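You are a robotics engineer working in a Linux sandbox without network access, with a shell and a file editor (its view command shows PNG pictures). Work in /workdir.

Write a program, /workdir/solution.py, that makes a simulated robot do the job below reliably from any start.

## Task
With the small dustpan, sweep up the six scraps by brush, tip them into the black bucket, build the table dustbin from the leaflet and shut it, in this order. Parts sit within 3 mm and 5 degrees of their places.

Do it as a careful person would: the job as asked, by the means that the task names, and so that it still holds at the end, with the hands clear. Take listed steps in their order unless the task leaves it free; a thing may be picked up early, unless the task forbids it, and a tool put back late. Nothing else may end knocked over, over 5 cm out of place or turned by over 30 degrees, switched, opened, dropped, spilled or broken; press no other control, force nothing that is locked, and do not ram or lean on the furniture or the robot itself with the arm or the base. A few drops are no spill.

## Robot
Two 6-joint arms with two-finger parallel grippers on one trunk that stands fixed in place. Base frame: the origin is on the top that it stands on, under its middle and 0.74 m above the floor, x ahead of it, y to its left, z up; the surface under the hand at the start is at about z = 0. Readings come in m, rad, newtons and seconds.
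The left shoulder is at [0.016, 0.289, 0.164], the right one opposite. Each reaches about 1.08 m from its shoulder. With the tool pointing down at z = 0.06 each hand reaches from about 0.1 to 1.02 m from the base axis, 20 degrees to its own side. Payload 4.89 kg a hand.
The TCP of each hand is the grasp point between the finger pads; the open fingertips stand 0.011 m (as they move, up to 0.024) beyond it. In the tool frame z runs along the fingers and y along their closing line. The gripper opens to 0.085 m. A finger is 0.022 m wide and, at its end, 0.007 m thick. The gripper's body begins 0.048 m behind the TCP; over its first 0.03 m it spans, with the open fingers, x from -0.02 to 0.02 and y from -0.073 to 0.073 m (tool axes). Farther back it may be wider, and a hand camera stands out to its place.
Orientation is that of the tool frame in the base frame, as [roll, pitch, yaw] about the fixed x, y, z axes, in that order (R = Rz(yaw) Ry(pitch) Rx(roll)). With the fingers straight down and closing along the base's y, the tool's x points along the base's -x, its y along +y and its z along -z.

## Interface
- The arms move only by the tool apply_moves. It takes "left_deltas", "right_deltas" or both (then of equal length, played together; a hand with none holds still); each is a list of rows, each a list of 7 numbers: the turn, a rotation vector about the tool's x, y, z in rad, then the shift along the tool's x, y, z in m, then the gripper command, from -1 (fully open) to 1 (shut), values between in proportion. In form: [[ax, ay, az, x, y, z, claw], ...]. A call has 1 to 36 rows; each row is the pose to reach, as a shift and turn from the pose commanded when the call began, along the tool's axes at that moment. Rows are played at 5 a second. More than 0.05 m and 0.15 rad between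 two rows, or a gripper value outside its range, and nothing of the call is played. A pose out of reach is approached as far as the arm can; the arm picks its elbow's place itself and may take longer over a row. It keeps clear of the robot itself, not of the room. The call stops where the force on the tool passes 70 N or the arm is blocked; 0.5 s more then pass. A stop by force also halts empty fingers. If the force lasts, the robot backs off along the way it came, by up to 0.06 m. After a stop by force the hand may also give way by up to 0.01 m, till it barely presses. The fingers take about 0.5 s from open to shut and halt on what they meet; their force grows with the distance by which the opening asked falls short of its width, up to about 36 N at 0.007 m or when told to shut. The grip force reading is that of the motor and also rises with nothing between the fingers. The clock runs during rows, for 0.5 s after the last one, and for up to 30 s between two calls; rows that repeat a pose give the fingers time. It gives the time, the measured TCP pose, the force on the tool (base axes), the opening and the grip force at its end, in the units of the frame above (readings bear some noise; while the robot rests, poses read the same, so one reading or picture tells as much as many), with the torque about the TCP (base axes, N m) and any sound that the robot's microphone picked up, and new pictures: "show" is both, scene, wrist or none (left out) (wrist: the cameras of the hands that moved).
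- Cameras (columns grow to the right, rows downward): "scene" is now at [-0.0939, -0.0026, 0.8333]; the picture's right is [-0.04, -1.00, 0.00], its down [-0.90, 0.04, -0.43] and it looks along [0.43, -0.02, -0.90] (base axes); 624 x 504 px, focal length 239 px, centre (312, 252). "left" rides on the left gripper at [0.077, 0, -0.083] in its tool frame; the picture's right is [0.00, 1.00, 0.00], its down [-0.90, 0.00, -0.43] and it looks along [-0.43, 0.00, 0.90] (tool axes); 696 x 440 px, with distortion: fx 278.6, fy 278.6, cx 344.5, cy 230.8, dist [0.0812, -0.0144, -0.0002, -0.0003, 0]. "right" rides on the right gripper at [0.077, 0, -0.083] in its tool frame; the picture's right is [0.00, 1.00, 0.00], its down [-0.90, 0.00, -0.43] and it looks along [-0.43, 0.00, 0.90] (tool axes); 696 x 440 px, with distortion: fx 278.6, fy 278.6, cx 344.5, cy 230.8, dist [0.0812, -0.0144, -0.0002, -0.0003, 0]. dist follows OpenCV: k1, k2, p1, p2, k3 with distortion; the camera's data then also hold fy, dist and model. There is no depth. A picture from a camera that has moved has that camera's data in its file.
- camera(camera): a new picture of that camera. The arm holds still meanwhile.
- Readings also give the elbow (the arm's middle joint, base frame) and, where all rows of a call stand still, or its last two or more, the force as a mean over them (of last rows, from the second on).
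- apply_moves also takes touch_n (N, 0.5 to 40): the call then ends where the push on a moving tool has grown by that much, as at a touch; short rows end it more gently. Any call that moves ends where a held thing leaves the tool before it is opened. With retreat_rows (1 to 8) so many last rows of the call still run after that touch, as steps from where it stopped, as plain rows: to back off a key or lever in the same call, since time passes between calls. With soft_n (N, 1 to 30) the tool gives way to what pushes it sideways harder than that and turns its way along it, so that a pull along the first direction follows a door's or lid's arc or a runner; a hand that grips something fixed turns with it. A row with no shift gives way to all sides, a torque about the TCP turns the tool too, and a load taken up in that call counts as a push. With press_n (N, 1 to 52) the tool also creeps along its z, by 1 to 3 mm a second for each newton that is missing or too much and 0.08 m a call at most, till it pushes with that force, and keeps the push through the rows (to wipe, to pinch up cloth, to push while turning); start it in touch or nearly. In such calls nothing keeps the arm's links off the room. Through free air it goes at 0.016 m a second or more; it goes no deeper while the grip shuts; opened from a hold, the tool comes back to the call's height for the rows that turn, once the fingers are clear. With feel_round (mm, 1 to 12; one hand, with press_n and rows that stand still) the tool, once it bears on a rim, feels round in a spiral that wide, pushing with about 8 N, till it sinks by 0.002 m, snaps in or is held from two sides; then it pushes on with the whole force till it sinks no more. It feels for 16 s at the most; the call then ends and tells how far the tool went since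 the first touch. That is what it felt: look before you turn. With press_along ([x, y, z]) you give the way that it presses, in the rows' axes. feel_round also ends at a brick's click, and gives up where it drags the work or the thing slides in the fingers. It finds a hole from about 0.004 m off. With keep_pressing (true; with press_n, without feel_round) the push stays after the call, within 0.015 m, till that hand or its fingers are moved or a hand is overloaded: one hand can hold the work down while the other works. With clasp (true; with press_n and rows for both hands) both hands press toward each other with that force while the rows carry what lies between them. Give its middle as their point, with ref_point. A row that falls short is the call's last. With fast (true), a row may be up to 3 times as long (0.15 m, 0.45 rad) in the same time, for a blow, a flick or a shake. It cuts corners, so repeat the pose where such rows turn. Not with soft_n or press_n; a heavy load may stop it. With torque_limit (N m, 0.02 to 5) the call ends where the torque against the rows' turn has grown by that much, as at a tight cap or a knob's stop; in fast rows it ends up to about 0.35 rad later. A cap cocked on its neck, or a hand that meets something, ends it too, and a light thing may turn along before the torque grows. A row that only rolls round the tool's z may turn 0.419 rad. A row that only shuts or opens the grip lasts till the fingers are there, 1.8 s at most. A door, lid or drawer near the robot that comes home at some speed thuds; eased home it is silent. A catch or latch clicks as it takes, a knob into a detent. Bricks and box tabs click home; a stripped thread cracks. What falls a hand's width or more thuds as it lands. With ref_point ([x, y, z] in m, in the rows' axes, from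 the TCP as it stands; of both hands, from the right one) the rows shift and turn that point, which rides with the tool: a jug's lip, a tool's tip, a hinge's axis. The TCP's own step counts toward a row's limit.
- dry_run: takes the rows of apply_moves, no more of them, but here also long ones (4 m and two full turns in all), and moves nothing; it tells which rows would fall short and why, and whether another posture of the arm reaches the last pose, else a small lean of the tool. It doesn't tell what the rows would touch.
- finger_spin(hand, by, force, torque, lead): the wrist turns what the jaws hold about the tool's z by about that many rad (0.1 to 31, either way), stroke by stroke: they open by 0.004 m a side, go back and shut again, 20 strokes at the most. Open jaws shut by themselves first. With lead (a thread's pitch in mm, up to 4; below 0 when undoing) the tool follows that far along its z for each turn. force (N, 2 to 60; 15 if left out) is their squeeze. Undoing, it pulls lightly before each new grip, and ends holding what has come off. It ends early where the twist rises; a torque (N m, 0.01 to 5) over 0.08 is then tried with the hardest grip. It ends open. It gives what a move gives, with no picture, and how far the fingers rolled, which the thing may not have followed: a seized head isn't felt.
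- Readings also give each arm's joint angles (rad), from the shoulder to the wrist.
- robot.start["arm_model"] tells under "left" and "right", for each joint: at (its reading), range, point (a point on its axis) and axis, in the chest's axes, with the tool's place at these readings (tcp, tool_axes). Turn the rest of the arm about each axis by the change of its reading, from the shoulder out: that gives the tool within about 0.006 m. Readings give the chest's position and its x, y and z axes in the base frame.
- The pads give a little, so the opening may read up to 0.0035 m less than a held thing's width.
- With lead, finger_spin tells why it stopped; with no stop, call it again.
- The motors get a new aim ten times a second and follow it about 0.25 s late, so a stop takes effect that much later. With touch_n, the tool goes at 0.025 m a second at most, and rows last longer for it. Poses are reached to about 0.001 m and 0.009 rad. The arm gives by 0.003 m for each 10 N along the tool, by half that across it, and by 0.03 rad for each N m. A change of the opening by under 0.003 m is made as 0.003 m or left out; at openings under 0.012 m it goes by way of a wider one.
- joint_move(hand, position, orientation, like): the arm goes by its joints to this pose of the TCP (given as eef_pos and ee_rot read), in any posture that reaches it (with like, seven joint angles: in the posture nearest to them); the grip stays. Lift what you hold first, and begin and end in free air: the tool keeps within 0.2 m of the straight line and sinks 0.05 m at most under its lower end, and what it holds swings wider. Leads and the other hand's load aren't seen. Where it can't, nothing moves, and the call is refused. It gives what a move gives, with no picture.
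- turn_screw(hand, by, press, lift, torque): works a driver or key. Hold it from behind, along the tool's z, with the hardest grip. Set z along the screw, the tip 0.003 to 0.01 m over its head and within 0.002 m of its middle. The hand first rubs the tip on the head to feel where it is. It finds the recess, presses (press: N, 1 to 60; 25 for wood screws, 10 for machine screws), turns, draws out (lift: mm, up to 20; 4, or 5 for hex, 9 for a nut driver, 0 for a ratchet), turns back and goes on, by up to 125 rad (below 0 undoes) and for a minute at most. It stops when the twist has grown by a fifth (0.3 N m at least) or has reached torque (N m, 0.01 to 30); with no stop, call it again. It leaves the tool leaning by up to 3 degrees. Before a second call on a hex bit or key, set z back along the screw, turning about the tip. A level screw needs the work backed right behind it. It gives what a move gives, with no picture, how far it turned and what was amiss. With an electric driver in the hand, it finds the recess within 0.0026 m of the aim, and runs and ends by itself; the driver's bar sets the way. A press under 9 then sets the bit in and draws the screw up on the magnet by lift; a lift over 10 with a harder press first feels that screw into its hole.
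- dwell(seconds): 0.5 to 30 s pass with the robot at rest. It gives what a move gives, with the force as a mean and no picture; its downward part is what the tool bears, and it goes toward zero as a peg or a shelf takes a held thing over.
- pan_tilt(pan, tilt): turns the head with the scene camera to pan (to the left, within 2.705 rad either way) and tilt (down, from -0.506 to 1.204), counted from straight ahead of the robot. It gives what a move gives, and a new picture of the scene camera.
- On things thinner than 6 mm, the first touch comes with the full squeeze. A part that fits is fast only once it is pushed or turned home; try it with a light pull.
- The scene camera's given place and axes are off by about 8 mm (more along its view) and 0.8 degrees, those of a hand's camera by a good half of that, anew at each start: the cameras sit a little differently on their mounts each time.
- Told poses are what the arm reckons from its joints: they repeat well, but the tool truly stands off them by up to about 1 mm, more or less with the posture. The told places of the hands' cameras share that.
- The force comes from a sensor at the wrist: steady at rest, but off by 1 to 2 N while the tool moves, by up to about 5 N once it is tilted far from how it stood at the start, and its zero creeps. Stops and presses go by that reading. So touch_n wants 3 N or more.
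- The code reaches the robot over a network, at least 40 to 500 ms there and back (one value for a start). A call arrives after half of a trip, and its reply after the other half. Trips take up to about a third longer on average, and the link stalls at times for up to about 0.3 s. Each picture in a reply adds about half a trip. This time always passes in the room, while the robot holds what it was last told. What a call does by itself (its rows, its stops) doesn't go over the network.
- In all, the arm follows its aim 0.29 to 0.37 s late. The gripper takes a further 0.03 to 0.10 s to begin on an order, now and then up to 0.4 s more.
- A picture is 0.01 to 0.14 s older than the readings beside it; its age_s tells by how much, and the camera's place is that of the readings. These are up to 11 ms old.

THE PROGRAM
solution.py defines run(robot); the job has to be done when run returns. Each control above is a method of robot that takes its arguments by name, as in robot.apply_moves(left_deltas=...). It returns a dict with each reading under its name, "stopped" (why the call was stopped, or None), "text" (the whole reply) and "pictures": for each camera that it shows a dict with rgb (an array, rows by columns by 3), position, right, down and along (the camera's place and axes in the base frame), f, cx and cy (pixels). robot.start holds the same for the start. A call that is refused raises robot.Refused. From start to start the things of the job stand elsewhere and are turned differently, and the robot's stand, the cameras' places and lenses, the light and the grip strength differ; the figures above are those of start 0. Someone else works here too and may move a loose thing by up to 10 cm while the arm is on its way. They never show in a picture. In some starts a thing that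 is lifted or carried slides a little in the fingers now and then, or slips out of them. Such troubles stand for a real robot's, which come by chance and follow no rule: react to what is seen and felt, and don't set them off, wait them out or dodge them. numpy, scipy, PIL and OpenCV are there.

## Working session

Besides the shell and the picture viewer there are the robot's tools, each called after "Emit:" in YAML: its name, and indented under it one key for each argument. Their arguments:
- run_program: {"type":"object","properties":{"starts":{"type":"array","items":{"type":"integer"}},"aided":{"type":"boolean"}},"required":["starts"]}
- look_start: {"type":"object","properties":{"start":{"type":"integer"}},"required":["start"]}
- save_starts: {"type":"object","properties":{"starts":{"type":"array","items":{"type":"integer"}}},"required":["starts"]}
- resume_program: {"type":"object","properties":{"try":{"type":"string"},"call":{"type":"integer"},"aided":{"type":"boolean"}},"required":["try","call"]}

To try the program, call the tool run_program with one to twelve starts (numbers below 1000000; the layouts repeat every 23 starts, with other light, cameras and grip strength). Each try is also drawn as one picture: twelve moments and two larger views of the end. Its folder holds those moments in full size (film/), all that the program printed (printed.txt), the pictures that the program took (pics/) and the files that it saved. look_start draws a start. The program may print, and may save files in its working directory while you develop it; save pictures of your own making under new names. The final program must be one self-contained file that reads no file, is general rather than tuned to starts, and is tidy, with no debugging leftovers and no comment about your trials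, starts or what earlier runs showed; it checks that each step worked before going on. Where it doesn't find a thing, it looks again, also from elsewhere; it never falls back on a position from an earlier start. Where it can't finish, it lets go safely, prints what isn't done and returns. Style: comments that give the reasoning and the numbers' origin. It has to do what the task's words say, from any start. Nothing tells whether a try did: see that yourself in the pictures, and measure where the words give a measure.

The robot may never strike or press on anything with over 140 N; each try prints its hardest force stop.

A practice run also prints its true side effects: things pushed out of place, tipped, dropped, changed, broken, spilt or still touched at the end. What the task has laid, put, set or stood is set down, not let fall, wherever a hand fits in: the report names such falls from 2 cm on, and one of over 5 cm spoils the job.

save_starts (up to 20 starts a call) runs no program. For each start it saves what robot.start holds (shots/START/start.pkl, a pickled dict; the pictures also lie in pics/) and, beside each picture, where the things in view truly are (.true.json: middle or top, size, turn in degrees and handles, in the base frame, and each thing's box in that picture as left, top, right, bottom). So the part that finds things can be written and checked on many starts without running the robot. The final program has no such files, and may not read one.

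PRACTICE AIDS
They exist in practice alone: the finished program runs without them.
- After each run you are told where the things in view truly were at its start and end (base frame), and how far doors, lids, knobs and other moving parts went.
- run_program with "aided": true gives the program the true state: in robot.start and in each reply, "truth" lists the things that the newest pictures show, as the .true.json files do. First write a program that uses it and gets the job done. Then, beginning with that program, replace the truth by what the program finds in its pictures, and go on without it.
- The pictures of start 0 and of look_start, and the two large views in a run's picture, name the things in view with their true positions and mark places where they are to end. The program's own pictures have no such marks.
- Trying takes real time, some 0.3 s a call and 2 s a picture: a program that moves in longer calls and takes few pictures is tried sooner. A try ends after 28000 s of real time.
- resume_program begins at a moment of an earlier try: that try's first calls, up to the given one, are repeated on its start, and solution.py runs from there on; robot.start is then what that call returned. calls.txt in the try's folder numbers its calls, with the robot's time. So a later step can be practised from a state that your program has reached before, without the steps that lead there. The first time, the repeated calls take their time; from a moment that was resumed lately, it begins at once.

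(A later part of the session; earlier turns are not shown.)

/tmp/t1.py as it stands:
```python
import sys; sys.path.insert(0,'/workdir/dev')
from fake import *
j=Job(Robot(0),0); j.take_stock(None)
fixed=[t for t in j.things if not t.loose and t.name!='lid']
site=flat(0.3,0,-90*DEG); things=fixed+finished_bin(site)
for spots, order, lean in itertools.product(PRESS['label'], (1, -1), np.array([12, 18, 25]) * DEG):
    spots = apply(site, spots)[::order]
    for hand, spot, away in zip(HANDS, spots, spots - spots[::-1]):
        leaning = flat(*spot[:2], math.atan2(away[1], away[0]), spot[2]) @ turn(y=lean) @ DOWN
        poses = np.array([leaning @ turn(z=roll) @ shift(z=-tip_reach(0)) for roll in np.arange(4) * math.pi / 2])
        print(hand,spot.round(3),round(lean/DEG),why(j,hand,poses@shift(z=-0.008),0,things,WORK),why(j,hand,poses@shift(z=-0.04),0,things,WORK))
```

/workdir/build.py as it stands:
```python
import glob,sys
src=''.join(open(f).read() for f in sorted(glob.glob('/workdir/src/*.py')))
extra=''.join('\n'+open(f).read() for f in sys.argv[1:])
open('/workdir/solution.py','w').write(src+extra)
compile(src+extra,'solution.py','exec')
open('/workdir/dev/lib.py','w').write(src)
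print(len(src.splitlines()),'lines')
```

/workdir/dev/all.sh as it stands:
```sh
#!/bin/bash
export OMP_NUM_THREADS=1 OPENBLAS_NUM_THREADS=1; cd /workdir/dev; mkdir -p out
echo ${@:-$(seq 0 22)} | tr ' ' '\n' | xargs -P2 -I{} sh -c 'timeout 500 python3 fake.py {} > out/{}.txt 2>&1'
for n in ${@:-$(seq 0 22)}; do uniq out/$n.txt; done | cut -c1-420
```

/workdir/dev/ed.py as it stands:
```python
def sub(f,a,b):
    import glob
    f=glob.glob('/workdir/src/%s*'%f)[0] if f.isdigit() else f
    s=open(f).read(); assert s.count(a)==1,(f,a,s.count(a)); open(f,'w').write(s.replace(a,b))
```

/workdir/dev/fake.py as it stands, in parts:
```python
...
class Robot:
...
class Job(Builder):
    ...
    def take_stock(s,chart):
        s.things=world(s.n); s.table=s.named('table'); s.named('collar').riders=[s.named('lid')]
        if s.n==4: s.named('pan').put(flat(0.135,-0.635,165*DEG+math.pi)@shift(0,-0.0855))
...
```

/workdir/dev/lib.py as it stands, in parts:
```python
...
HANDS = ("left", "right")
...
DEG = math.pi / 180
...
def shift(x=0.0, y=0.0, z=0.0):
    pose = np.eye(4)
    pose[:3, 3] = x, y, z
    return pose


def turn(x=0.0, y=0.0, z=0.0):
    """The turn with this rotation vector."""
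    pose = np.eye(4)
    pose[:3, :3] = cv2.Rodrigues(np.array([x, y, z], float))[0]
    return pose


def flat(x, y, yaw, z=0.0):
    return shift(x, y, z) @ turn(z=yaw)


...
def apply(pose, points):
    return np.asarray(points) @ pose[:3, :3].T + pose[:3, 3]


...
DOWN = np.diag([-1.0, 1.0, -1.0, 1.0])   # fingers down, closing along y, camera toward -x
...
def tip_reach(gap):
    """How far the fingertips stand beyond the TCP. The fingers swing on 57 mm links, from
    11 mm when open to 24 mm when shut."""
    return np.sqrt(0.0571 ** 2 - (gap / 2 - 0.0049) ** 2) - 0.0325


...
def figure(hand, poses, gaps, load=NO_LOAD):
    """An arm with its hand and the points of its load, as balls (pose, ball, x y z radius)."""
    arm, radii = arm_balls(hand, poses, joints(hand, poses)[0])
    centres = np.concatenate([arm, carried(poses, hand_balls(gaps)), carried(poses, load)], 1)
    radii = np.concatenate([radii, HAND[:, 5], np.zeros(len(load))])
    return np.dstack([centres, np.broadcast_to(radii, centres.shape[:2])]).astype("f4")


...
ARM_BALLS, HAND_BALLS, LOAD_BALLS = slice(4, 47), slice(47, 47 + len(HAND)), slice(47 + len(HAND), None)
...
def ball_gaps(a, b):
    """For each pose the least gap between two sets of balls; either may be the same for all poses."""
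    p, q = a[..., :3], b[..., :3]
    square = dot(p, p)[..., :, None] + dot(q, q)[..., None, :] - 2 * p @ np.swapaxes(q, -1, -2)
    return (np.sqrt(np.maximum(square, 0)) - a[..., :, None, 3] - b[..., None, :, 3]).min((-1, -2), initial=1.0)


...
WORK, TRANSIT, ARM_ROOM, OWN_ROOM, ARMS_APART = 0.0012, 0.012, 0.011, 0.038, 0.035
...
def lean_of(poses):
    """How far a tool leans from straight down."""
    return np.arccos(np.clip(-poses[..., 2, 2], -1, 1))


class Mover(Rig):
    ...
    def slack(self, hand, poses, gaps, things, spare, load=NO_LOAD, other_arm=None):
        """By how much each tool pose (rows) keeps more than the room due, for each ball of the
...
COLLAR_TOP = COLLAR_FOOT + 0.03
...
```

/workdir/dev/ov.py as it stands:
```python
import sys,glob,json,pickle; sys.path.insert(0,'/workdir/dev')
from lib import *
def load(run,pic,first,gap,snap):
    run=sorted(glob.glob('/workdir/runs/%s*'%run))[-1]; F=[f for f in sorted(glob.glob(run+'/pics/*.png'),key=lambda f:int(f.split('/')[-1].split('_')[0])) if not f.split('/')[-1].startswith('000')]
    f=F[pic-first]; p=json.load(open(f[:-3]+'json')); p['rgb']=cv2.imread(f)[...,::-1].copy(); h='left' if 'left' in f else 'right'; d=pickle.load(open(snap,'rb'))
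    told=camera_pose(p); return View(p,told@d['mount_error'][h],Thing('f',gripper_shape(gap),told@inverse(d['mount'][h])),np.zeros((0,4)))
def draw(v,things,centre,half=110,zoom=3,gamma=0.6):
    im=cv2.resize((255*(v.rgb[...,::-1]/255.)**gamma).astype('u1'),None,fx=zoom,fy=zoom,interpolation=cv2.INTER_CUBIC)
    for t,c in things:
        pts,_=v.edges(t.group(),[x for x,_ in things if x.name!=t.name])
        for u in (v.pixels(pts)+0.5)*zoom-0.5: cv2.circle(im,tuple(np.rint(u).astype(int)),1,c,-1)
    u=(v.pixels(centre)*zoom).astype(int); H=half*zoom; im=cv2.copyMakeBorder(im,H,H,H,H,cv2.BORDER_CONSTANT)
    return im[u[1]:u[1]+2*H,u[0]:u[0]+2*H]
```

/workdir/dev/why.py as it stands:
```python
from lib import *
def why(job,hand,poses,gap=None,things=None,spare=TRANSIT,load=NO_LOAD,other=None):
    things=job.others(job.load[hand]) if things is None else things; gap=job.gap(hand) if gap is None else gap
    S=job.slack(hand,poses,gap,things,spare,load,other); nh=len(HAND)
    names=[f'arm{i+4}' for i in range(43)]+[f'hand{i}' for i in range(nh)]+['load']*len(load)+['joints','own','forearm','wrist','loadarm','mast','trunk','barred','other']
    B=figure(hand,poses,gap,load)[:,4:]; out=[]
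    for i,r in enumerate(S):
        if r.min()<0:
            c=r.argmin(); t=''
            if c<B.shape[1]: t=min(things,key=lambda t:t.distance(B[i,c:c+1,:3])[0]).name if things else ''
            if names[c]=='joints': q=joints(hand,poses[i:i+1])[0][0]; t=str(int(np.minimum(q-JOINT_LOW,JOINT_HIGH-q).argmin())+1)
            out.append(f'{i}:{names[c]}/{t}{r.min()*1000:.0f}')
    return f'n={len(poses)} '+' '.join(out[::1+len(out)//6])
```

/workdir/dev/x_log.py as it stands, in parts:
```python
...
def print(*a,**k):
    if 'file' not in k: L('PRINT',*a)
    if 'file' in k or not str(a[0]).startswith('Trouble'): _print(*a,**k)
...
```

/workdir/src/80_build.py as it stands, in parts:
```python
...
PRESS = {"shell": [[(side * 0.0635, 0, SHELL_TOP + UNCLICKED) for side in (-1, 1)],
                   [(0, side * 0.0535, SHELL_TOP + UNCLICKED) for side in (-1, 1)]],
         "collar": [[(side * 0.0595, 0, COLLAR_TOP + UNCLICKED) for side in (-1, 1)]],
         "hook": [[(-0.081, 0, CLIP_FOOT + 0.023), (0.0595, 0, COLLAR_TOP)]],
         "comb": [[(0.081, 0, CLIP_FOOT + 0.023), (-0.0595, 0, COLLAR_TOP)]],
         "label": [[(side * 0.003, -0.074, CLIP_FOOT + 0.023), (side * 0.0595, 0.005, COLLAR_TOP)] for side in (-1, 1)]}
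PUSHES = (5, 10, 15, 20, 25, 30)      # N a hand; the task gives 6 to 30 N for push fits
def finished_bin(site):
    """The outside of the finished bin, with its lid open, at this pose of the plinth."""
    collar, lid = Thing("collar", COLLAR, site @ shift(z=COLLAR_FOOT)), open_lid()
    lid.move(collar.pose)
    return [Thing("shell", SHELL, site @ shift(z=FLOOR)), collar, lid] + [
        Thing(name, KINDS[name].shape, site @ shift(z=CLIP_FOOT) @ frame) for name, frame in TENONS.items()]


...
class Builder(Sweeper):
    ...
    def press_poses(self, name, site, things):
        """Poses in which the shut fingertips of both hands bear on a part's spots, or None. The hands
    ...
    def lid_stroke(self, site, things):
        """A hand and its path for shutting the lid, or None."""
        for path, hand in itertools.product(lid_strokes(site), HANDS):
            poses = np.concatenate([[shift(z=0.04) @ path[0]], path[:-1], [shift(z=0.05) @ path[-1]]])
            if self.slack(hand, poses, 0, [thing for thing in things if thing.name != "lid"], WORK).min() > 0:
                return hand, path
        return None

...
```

```bash
cd /workdir; cat > /tmp/e2.py <<'EOF'
import sys; sys.path.insert(0,'/workdir/dev')
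from ed import sub
sub('60','''WORK, TRANSIT, ARM_ROOM, OWN_ROOM, ARMS_APART = 0.0012, 0.012, 0.011, 0.038, 0.035
''','''WORK, TRANSIT, OWN_ROOM, ARMS_APART = 0.0012, 0.012, 0.038, 0.035
# The arm's balls are rough and need more; least so the last six, which lie on the tool's axis.
ARM_ROOM = np.repeat([0.011, 0.006], [ARM_BALLS.stop - ARM_BALLS.start - 6, 6])
''')
EOF
python3 /tmp/e2.py; python3 build.py; (time dev/all.sh 0 4 1 15) 2>&1 | tail -20
```

```text
2566 lines
--- 0
Trouble: there is no place at which both hands can build the bin.
Stopped: there is no place at which both hands can build the bin.
165s calls 181 rows 2278 pics 66 strokes 4 site 0.19 -0.02 5 pan:l0/0 brush:r15/15 bucket:l3/3 pan:r30/42 pan:l0/0
--- 4
Trouble: there is no place at which both hands can build the bin.
Stopped: there is no place at which both hands can build the bin.
119s calls 194 rows 1933 pics 71 strokes 4 site 0.47 -0.60 64 plinth:r15/15 pan:r0/0 brush:r44/45 bucket:l3/3 pan:r15/57 pan:r0/0
--- 1
Trouble: there is no place at which both hands can build the bin.
Stopped: there is no place at which both hands can build the bin.
167s calls 181 rows 2139 pics 70 strokes 7 site 0.31 0.03 101 pan:r15/15 brush:r0/0 bucket:l15/15 pan:r45/27 pan:r15/15
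--- 15
Trouble: there is no place at which both hands can build the bin.
Stopped: there is no place at which both hands can build the bin.
150s calls 183 rows 2168 pics 70 strokes 7 site 0.57 -0.34 47 plinth:r30/30 pan:r15/15 brush:r0/0 pan:l0/72 pan:r0/0

real	5m16.236s
user	9m57.401s
sys	0m1.450s
```

```bash
cd /workdir/dev; python3 /tmp/t1.py | grep '0.17 ]'
```

```text
right [0.305 0.06  0.17 ] 12 n=4 0:hand38/lid-16 2:hand56/lid-16 3:hand3/lid-25 n=4 0:hand37/lid-7 2:hand55/lid-7
right [0.305 0.06  0.17 ] 18 n=4 0:hand38/lid-15 1:hand14/lid-3 2:hand56/lid-15 3:hand3/lid-15 n=4 0:hand37/lid-14 2:hand55/lid-14
right [0.305 0.06  0.17 ] 25 n=4 0:hand32/lid-17 1:hand13/lid-2 2:hand62/lid-17 3:hand3/lid-1 n=4 0:hand31/lid-14 2:hand61/lid-14
left [0.305 0.06  0.17 ] 12 n=4 0:hand38/lid-16 2:hand56/lid-16 3:hand3/lid-25 n=4 0:hand37/lid-7 2:hand55/lid-7
left [0.305 0.06  0.17 ] 18 n=4 0:hand38/lid-15 1:hand14/lid-3 2:hand56/lid-15 3:hand3/lid-15 n=4 0:hand37/lid-14 2:hand55/lid-14
left [0.305 0.06  0.17 ] 25 n=4 0:hand32/lid-17 1:hand13/lid-2 2:hand62/lid-17 3:hand3/lid-1 n=4 0:hand31/lid-14 2:hand61/lid-14
right [ 0.305 -0.06   0.17 ] 12 n=4 0:hand62/lid-16 1:hand3/lid-25 2:hand32/lid-16 n=4 0:hand61/lid-7 2:hand31/lid-7
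right [ 0.305 -0.06   0.17 ] 18 n=4 0:hand62/lid-15 1:hand3/lid-15 2:hand32/lid-15 3:hand13/lid-3 n=4 0:hand61/lid-14 2:hand31/lid-14
right [ 0.305 -0.06   0.17 ] 25 n=4 0:hand56/lid-17 1:hand3/lid-1 2:hand38/lid-17 3:hand14/lid-2 n=4 0:hand55/lid-14 2:hand37/lid-14
left [ 0.305 -0.06   0.17 ] 12 n=4 0:hand62/lid-16 1:hand3/lid-25 2:hand32/lid-16 n=4 0:hand61/lid-7 2:hand31/lid-7
left [ 0.305 -0.06   0.17 ] 18 n=4 0:hand62/lid-15 1:hand3/lid-15 2:hand32/lid-15 3:hand13/lid-3 n=4 0:hand61/lid-14 2:hand31/lid-14
left [ 0.305 -0.06   0.17 ] 25 n=4 0:hand56/lid-17 1:hand3/lid-1 2:hand38/lid-17 3:hand14/lid-2 n=4 0:hand55/lid-14 2:hand37/lid-14
```

```bash
cd /workdir; sed -i 's/(side \* 0.0595, 0.005, COLLAR_TOP)/(side * 0.0595, -0.002, COLLAR_TOP)/' src/80_build.py; python3 build.py; cat > /tmp/t1.py <<'EOF'
import sys; sys.path.insert(0,'/workdir/dev')
from fake import *
j=Job(Robot(0),0); j.take_stock(None)
fixed=[t for t in j.things if not t.loose and t.name!='lid']
for site in [flat(0.3,0,-90*DEG),flat(0.24,0,-90*DEG),flat(0.3,0,-70*DEG),flat(0.34,0,-90*DEG),flat(0.3,0,-110*DEG),flat(0.2,0.05,-90*DEG),flat(0.38,0.05,-90*DEG)]:
    whole=finished_bin(site)
    R={n:j.press_poses(n,site,fixed+(whole[:1] if n=='shell' else whole)) for n in PRESS}
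    print(bool(j.lid_stroke(site,fixed+whole)),{n:r and round(lean_of(r['left'])/DEG) for n,r in R.items()})
EOF
cd dev; python3 /tmp/t1.py
```

```text
2566 lines
True {'shell': 25, 'collar': 25, 'hook': 18, 'comb': 18, 'label': None}
True {'shell': 25, 'collar': 25, 'hook': 18, 'comb': 18, 'label': None}
True {'shell': 25, 'collar': 25, 'hook': 18, 'comb': 18, 'label': None}
True {'shell': 25, 'collar': 25, 'hook': 18, 'comb': 18, 'label': None}
True {'shell': 25, 'collar': 25, 'hook': 18, 'comb': 18, 'label': None}
True {'shell': 25, 'collar': 25, 'hook': 18, 'comb': 18, 'label': None}
True {'shell': 25, 'collar': 25, 'hook': 18, 'comb': 18, 'label': None}
```

```bash
cd /workdir; cat > /tmp/t1.py <<'EOF'
import sys; sys.path.insert(0,'/workdir/dev')
from fake import *
j=Job(Robot(0),0); j.take_stock(None)
fixed=[t for t in j.things if not t.loose and t.name!='lid']
site=flat(0.3,0,-90*DEG); things=fixed+finished_bin(site)
for y,lx,order,lean in itertools.product((0.005,0.001,-0.002,-0.01),(0.003,-0.004),(1,-1),np.array([18,25,30])*DEG):
    spots = apply(site, [(lx,-0.074,0.168),(0.0595,y,0.17)])[::order]; O=[]
    for hand, spot, away in zip(HANDS, spots, spots - spots[::-1]):
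        leaning = flat(*spot[:2], math.atan2(away[1], away[0]), spot[2]) @ turn(y=lean) @ DOWN
        poses = np.array([leaning @ turn(z=roll) @ shift(z=-tip_reach(0)) for roll in np.arange(4) * math.pi / 2])
        free = np.min([j.slack(hand, poses @ shift(z=-back), 0, things, WORK).min(1) for back in (0.008, 0.04)], 0)
        O.append([(i,free[i],figure(hand,poses[i:i+1],0)[0]) for i in range(4) if free[i]>-0.004])
    R=sorted([(round(ball_gaps(a[2],b[2])*1000),a[0],b[0],round(min(a[1],b[1])*1000,1)) for a,b in itertools.product(*O)],reverse=True)[:3]
    if R and R[0][0]>20: print(y,lx,order,round(lean/DEG),[tuple(map(float,r)) for r in R])
EOF
cd dev; python3 /tmp/t1.py
```

```text
0.005 0.003 1 18 [(47.0, 2.0, 3.0, -2.5), (22.0, 3.0, 3.0, -2.5), (22.0, 1.0, 3.0, -2.5)]
0.005 0.003 1 25 [(73.0, 2.0, 3.0, -2.3), (73.0, 2.0, 1.0, -0.8), (47.0, 3.0, 3.0, -2.3)]
0.005 0.003 1 30 [(83.0, 2.0, 3.0, -1.1), (83.0, 2.0, 1.0, 0.9), (65.0, 3.0, 3.0, -1.1)]
0.005 0.003 -1 25 [(31.0, 3.0, 3.0, -2.3), (31.0, 3.0, 2.0, -2.3), (31.0, 3.0, 1.0, -2.3)]
0.005 0.003 -1 30 [(56.0, 3.0, 3.0, -1.1), (56.0, 3.0, 2.0, -1.1), (56.0, 3.0, 1.0, -1.1)]
0.005 -0.004 1 18 [(51.0, 2.0, 3.0, -1.3), (26.0, 3.0, 3.0, -1.3), (26.0, 1.0, 3.0, -1.3)]
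0.005 -0.004 1 25 [(77.0, 2.0, 3.0, -1.3), (77.0, 2.0, 1.0, 2.0), (51.0, 3.0, 3.0, -1.3)]
0.005 -0.004 1 30 [(87.0, 2.0, 3.0, 0.5), (87.0, 2.0, 1.0, 2.0), (70.0, 3.0, 3.0, 0.5)]
0.005 -0.004 -1 30 [(48.0, 3.0, 3.0, 0.5), (48.0, 3.0, 2.0, 0.5), (48.0, 3.0, 1.0, 0.5)]
0.001 0.003 1 18 [(44.0, 2.0, 3.0, -2.5), (19.0, 3.0, 3.0, -2.5), (19.0, 1.0, 3.0, -2.5)]
0.001 0.003 1 25 [(70.0, 2.0, 3.0, -2.2), (70.0, 2.0, 1.0, -2.9), (44.0, 3.0, 3.0, -2.2)]
0.001 0.003 1 30 [(80.0, 2.0, 3.0, -2.5), (80.0, 2.0, 1.0, 2.0), (62.0, 3.0, 3.0, -2.5)]
0.001 0.003 -1 25 [(24.0, 3.0, 3.0, -2.2), (24.0, 3.0, 2.0, -2.2), (24.0, 3.0, 1.0, -2.2)]
0.001 0.003 -1 30 [(49.0, 3.0, 3.0, -2.5), (49.0, 3.0, 2.0, -2.5), (49.0, 3.0, 1.0, -2.5)]
0.001 -0.004 1 18 [(48.0, 2.0, 3.0, -1.2), (23.0, 3.0, 3.0, -1.2), (23.0, 1.0, 3.0, -1.2)]
0.001 -0.004 1 25 [(74.0, 2.0, 3.0, -1.1), (74.0, 2.0, 1.0, -1.1), (48.0, 3.0, 3.0, -1.1)]
0.001 -0.004 1 30 [(84.0, 2.0, 3.0, -0.5), (84.0, 2.0, 1.0, 2.0), (67.0, 3.0, 3.0, -0.5)]
0.001 -0.004 -1 30 [(42.0, 3.0, 3.0, -0.5), (42.0, 3.0, 2.0, -0.5), (42.0, 3.0, 1.0, -0.5)]
-0.002 0.003 1 18 [(41.0, 2.0, 3.0, -2.2), (16.0, 3.0, 3.0, -2.2), (16.0, 1.0, 3.0, -2.2)]
-0.002 0.003 1 25 [(68.0, 2.0, 3.0, -1.7), (42.0, 3.0, 3.0, -1.7), (42.0, 1.0, 3.0, -1.7)]
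-0.002 0.003 1 30 [(77.0, 2.0, 3.0, -2.7), (77.0, 2.0, 1.0, 1.1), (60.0, 3.0, 3.0, -2.7)]
-0.002 0.003 -1 30 [(44.0, 3.0, 3.0, -2.7), (44.0, 3.0, 2.0, -2.7), (44.0, 3.0, 1.0, -2.7)]
-0.002 -0.004 1 18 [(46.0, 2.0, 3.0, -0.8), (21.0, 3.0, 3.0, -0.8), (21.0, 1.0, 3.0, -0.8)]
-0.002 -0.004 1 25 [(72.0, 2.0, 3.0, -0.4), (72.0, 2.0, 1.0, -3.4), (46.0, 3.0, 3.0, -0.4)]
-0.002 -0.004 1 30 [(82.0, 2.0, 3.0, -0.5), (82.0, 2.0, 1.0, 2.0), (64.0, 3.0, 3.0, -0.5)]
-0.002 -0.004 -1 30 [(37.0, 3.0, 3.0, -0.5), (37.0, 3.0, 2.0, -0.5), (37.0, 3.0, 1.0, -0.5)]
-0.01 0.003 1 18 [(36.0, 2.0, 3.0, 1.4), (10.0, 3.0, 3.0, 1.4), (10.0, 1.0, 3.0, 1.4)]
-0.01 0.003 1 25 [(62.0, 2.0, 3.0, -0.5), (35.0, 3.0, 3.0, -0.5), (35.0, 1.0, 3.0, -0.5)]
-0.01 0.003 1 30 [(71.0, 2.0, 3.0, -0.7), (54.0, 3.0, 3.0, -0.7), (54.0, 1.0, 3.0, -0.7)]
-0.01 0.003 -1 30 [(29.0, 3.0, 3.0, -0.7), (29.0, 3.0, 2.0, -0.7), (29.0, 3.0, 1.0, -0.7)]
-0.01 -0.004 1 18 [(40.0, 2.0, 3.0, 3.0), (15.0, 3.0, 3.0, 3.0), (15.0, 1.0, 3.0, 3.0)]
-0.01 -0.004 1 25 [(66.0, 2.0, 3.0, 2.7), (40.0, 3.0, 3.0, 2.7), (40.0, 1.0, 3.0, 2.7)]
-0.01 -0.004 1 30 [(76.0, 2.0, 3.0, 1.9), (58.0, 3.0, 3.0, 1.9), (58.0, 1.0, 3.0, 1.9)]
-0.01 -0.004 -1 30 [(24.0, 3.0, 3.0, 1.9), (24.0, 3.0, 2.0, 1.9), (24.0, 3.0, 1.0, 1.9)]
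```

```bash
cd /workdir; cat > /tmp/e2.py <<'EOF'
import sys; sys.path.insert(0,'/workdir/dev')
from ed import sub
sub('80','(side * 0.0595, -0.002, COLLAR_TOP)','(side * 0.0595, 0.005, COLLAR_TOP)')
sub('80','''        lean apart by the same angle, so that their pushes cancel but for the downward part."""''','''        lean apart by the same angle, so that their pushes cancel but for the downward part. To keep off
        the lid they may lean a little askew; the table's friction takes the twist of that."""''')
sub('80','''for spots, order, lean in itertools.product(PRESS[name], (1, -1), np.array([12, 18, 25]) * DEG):''','''for spots, order, lean, skew in itertools.product(PRESS[name], (1, -1), np.array([12, 18, 25]) * DEG, (0, -0.2, 0.2)):''')
sub('80','math.atan2(away[1], away[0]), spot[2])','math.atan2(away[1], away[0]) + skew, spot[2])')
sub('80','+ 2 * lean + 20 * max','+ 2 * lean + 5 * abs(skew) + 20 * max')
EOF
python3 /tmp/e2.py; python3 build.py; cat > /tmp/t1.py <<'EOF'
import sys; sys.path.insert(0,'/workdir/dev')
from fake import *
j=Job(Robot(0),0); j.take_stock(None)
fixed=[t for t in j.things if not t.loose and t.name!='lid']
for site in [flat(0.3,0,-90*DEG),flat(0.24,0,-90*DEG),flat(0.3,0,-70*DEG),flat(0.34,0,-90*DEG),flat(0.3,0,-110*DEG),flat(0.2,0.05,-90*DEG),flat(0.38,0.05,-90*DEG),flat(0.3,0,0),flat(0.3,0,90*DEG),flat(0.35,-0.1,-45*DEG)]:
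    whole=finished_bin(site); t0=time.time()
    R={n:j.press_poses(n,site,fixed+(whole[:1] if n=='shell' else whole)) for n in PRESS}
    print(bool(j.lid_stroke(site,fixed+whole)),{n:r and (round(lean_of(r['left'])/DEG),round(ball_gaps(*[figure(h,r[h][None],0)[0] for h in HANDS])*1000)) for n,r in R.items()},round(time.time()-t0,1))
EOF
cd dev; python3 /tmp/t1.py
```

```text
2567 lines
True {'shell': (25, 77), 'collar': (25, 69), 'hook': (18, 65), 'comb': (18, 65), 'label': (25, 71)} 1.2
True {'shell': (25, 77), 'collar': (25, 69), 'hook': (18, 65), 'comb': (18, 65), 'label': (25, 71)} 1.2
True {'shell': (25, 77), 'collar': (25, 69), 'hook': (18, 65), 'comb': (18, 65), 'label': (25, 71)} 1.2
True {'shell': (25, 77), 'collar': (25, 69), 'hook': (18, 65), 'comb': (18, 65), 'label': (25, 71)} 1.2
True {'shell': (25, 77), 'collar': (25, 69), 'hook': (18, 65), 'comb': (18, 65), 'label': (25, 71)} 1.2
True {'shell': (25, 77), 'collar': (25, 69), 'hook': (18, 65), 'comb': (18, 65), 'label': (25, 71)} 1.2
True {'shell': (25, 77), 'collar': (25, 69), 'hook': (18, 65), 'comb': (18, 65), 'label': (25, 71)} 1.2
True {'shell': (25, 77), 'collar': (25, 69), 'hook': (18, 65), 'comb': (18, 65), 'label': (25, 71)} 1.2
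True {'shell': (25, 77), 'collar': (25, 69), 'hook': (18, 65), 'comb': (18, 65), 'label': (25, 71)} 1.2
True {'shell': (18, 76), 'collar': (18, 68), 'hook': (12, 66), 'comb': (18, 65), 'label': (25, 71)} 1.2
```

```bash
cd /workdir; (time dev/all.sh 0 4 15 19) 2>&1 | tail -20
```

```text
--- 0
93s calls 513 rows 5526 pics 159 strokes 4 site 0.24 0.00 -90 pan:l0/0 brush:r15/15 bucket:l3/3 pan:r30/42 pan:l0/0 plinth:r0/0 roll:r0/0 roll:l0/0 pod:l0/0 shell:l0/0 bucket:r3/3 hoop:l0/0 collar:l0/0 hook:r15/15 comb:r12/15 label:r30/60 label:r0/0
--- 4
123s calls 567 rows 5455 pics 179 strokes 4 site 0.26 -0.10 -90 plinth:r15/15 pan:r0/0 brush:r44/45 bucket:l3/3 pan:r15/57 pan:r0/0 label:r15/15 plinth:r0/0 roll:r0/0 roll:r0/0 pod:r0/0 shell:r0/0 bucket:l3/3 hoop:r0/0 collar:l0/0 hook:r60/22 hook:l38/0 comb:r15/15 label:r15/15 label:r45/45 label:l0/0
--- 15
102s calls 521 rows 5374 pics 168 strokes 7 site 0.30 -0.04 -90 plinth:r30/30 pan:r15/15 brush:r0/0 pan:l0/72 pan:r0/0 plinth:r0/0 roll:r0/0 roll:l0/0 pod:l0/0 shell:l6/0 bucket:l3/3 hoop:l0/0 collar:l2/0 hook:r15/15 comb:r12/15 label:l0/0 label:l45/45 label:l0/0
--- 19
163s calls 561 rows 5845 pics 178 strokes 6 site 0.15 -0.03 -21 roll:r15/15 pod:r1/0 pan:l0/0 brush:r3/0 bucket:l15/15 pan:r45/27 pan:l0/0 roll:r0/0 roll:r0/0 pod:r0/0 shell:l0/0 bucket:r3/3 hoop:l0/0 collar:l2/0 hook:r0/0 comb:r15/15 comb:r15/15 label:l0/0 label:r30/60 label:r0/0

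real	4m47.665s
user	7m58.031s
sys	0m2.242s
```

```bash
cd /workdir; python3 build.py dev/x_log.py; cat dev/cfg.json; df -h /workdir | tail -1; du -sh runs 2>/dev/null; ls
```

```text
2567 lines
{}
/dev/vda        252G  3.3G   78G   5% /
1.8G	runs
build.py
dev
layouts.py
lg
pics
plotlay.py
runs
shots
solution.py
src
src_048
start0
```

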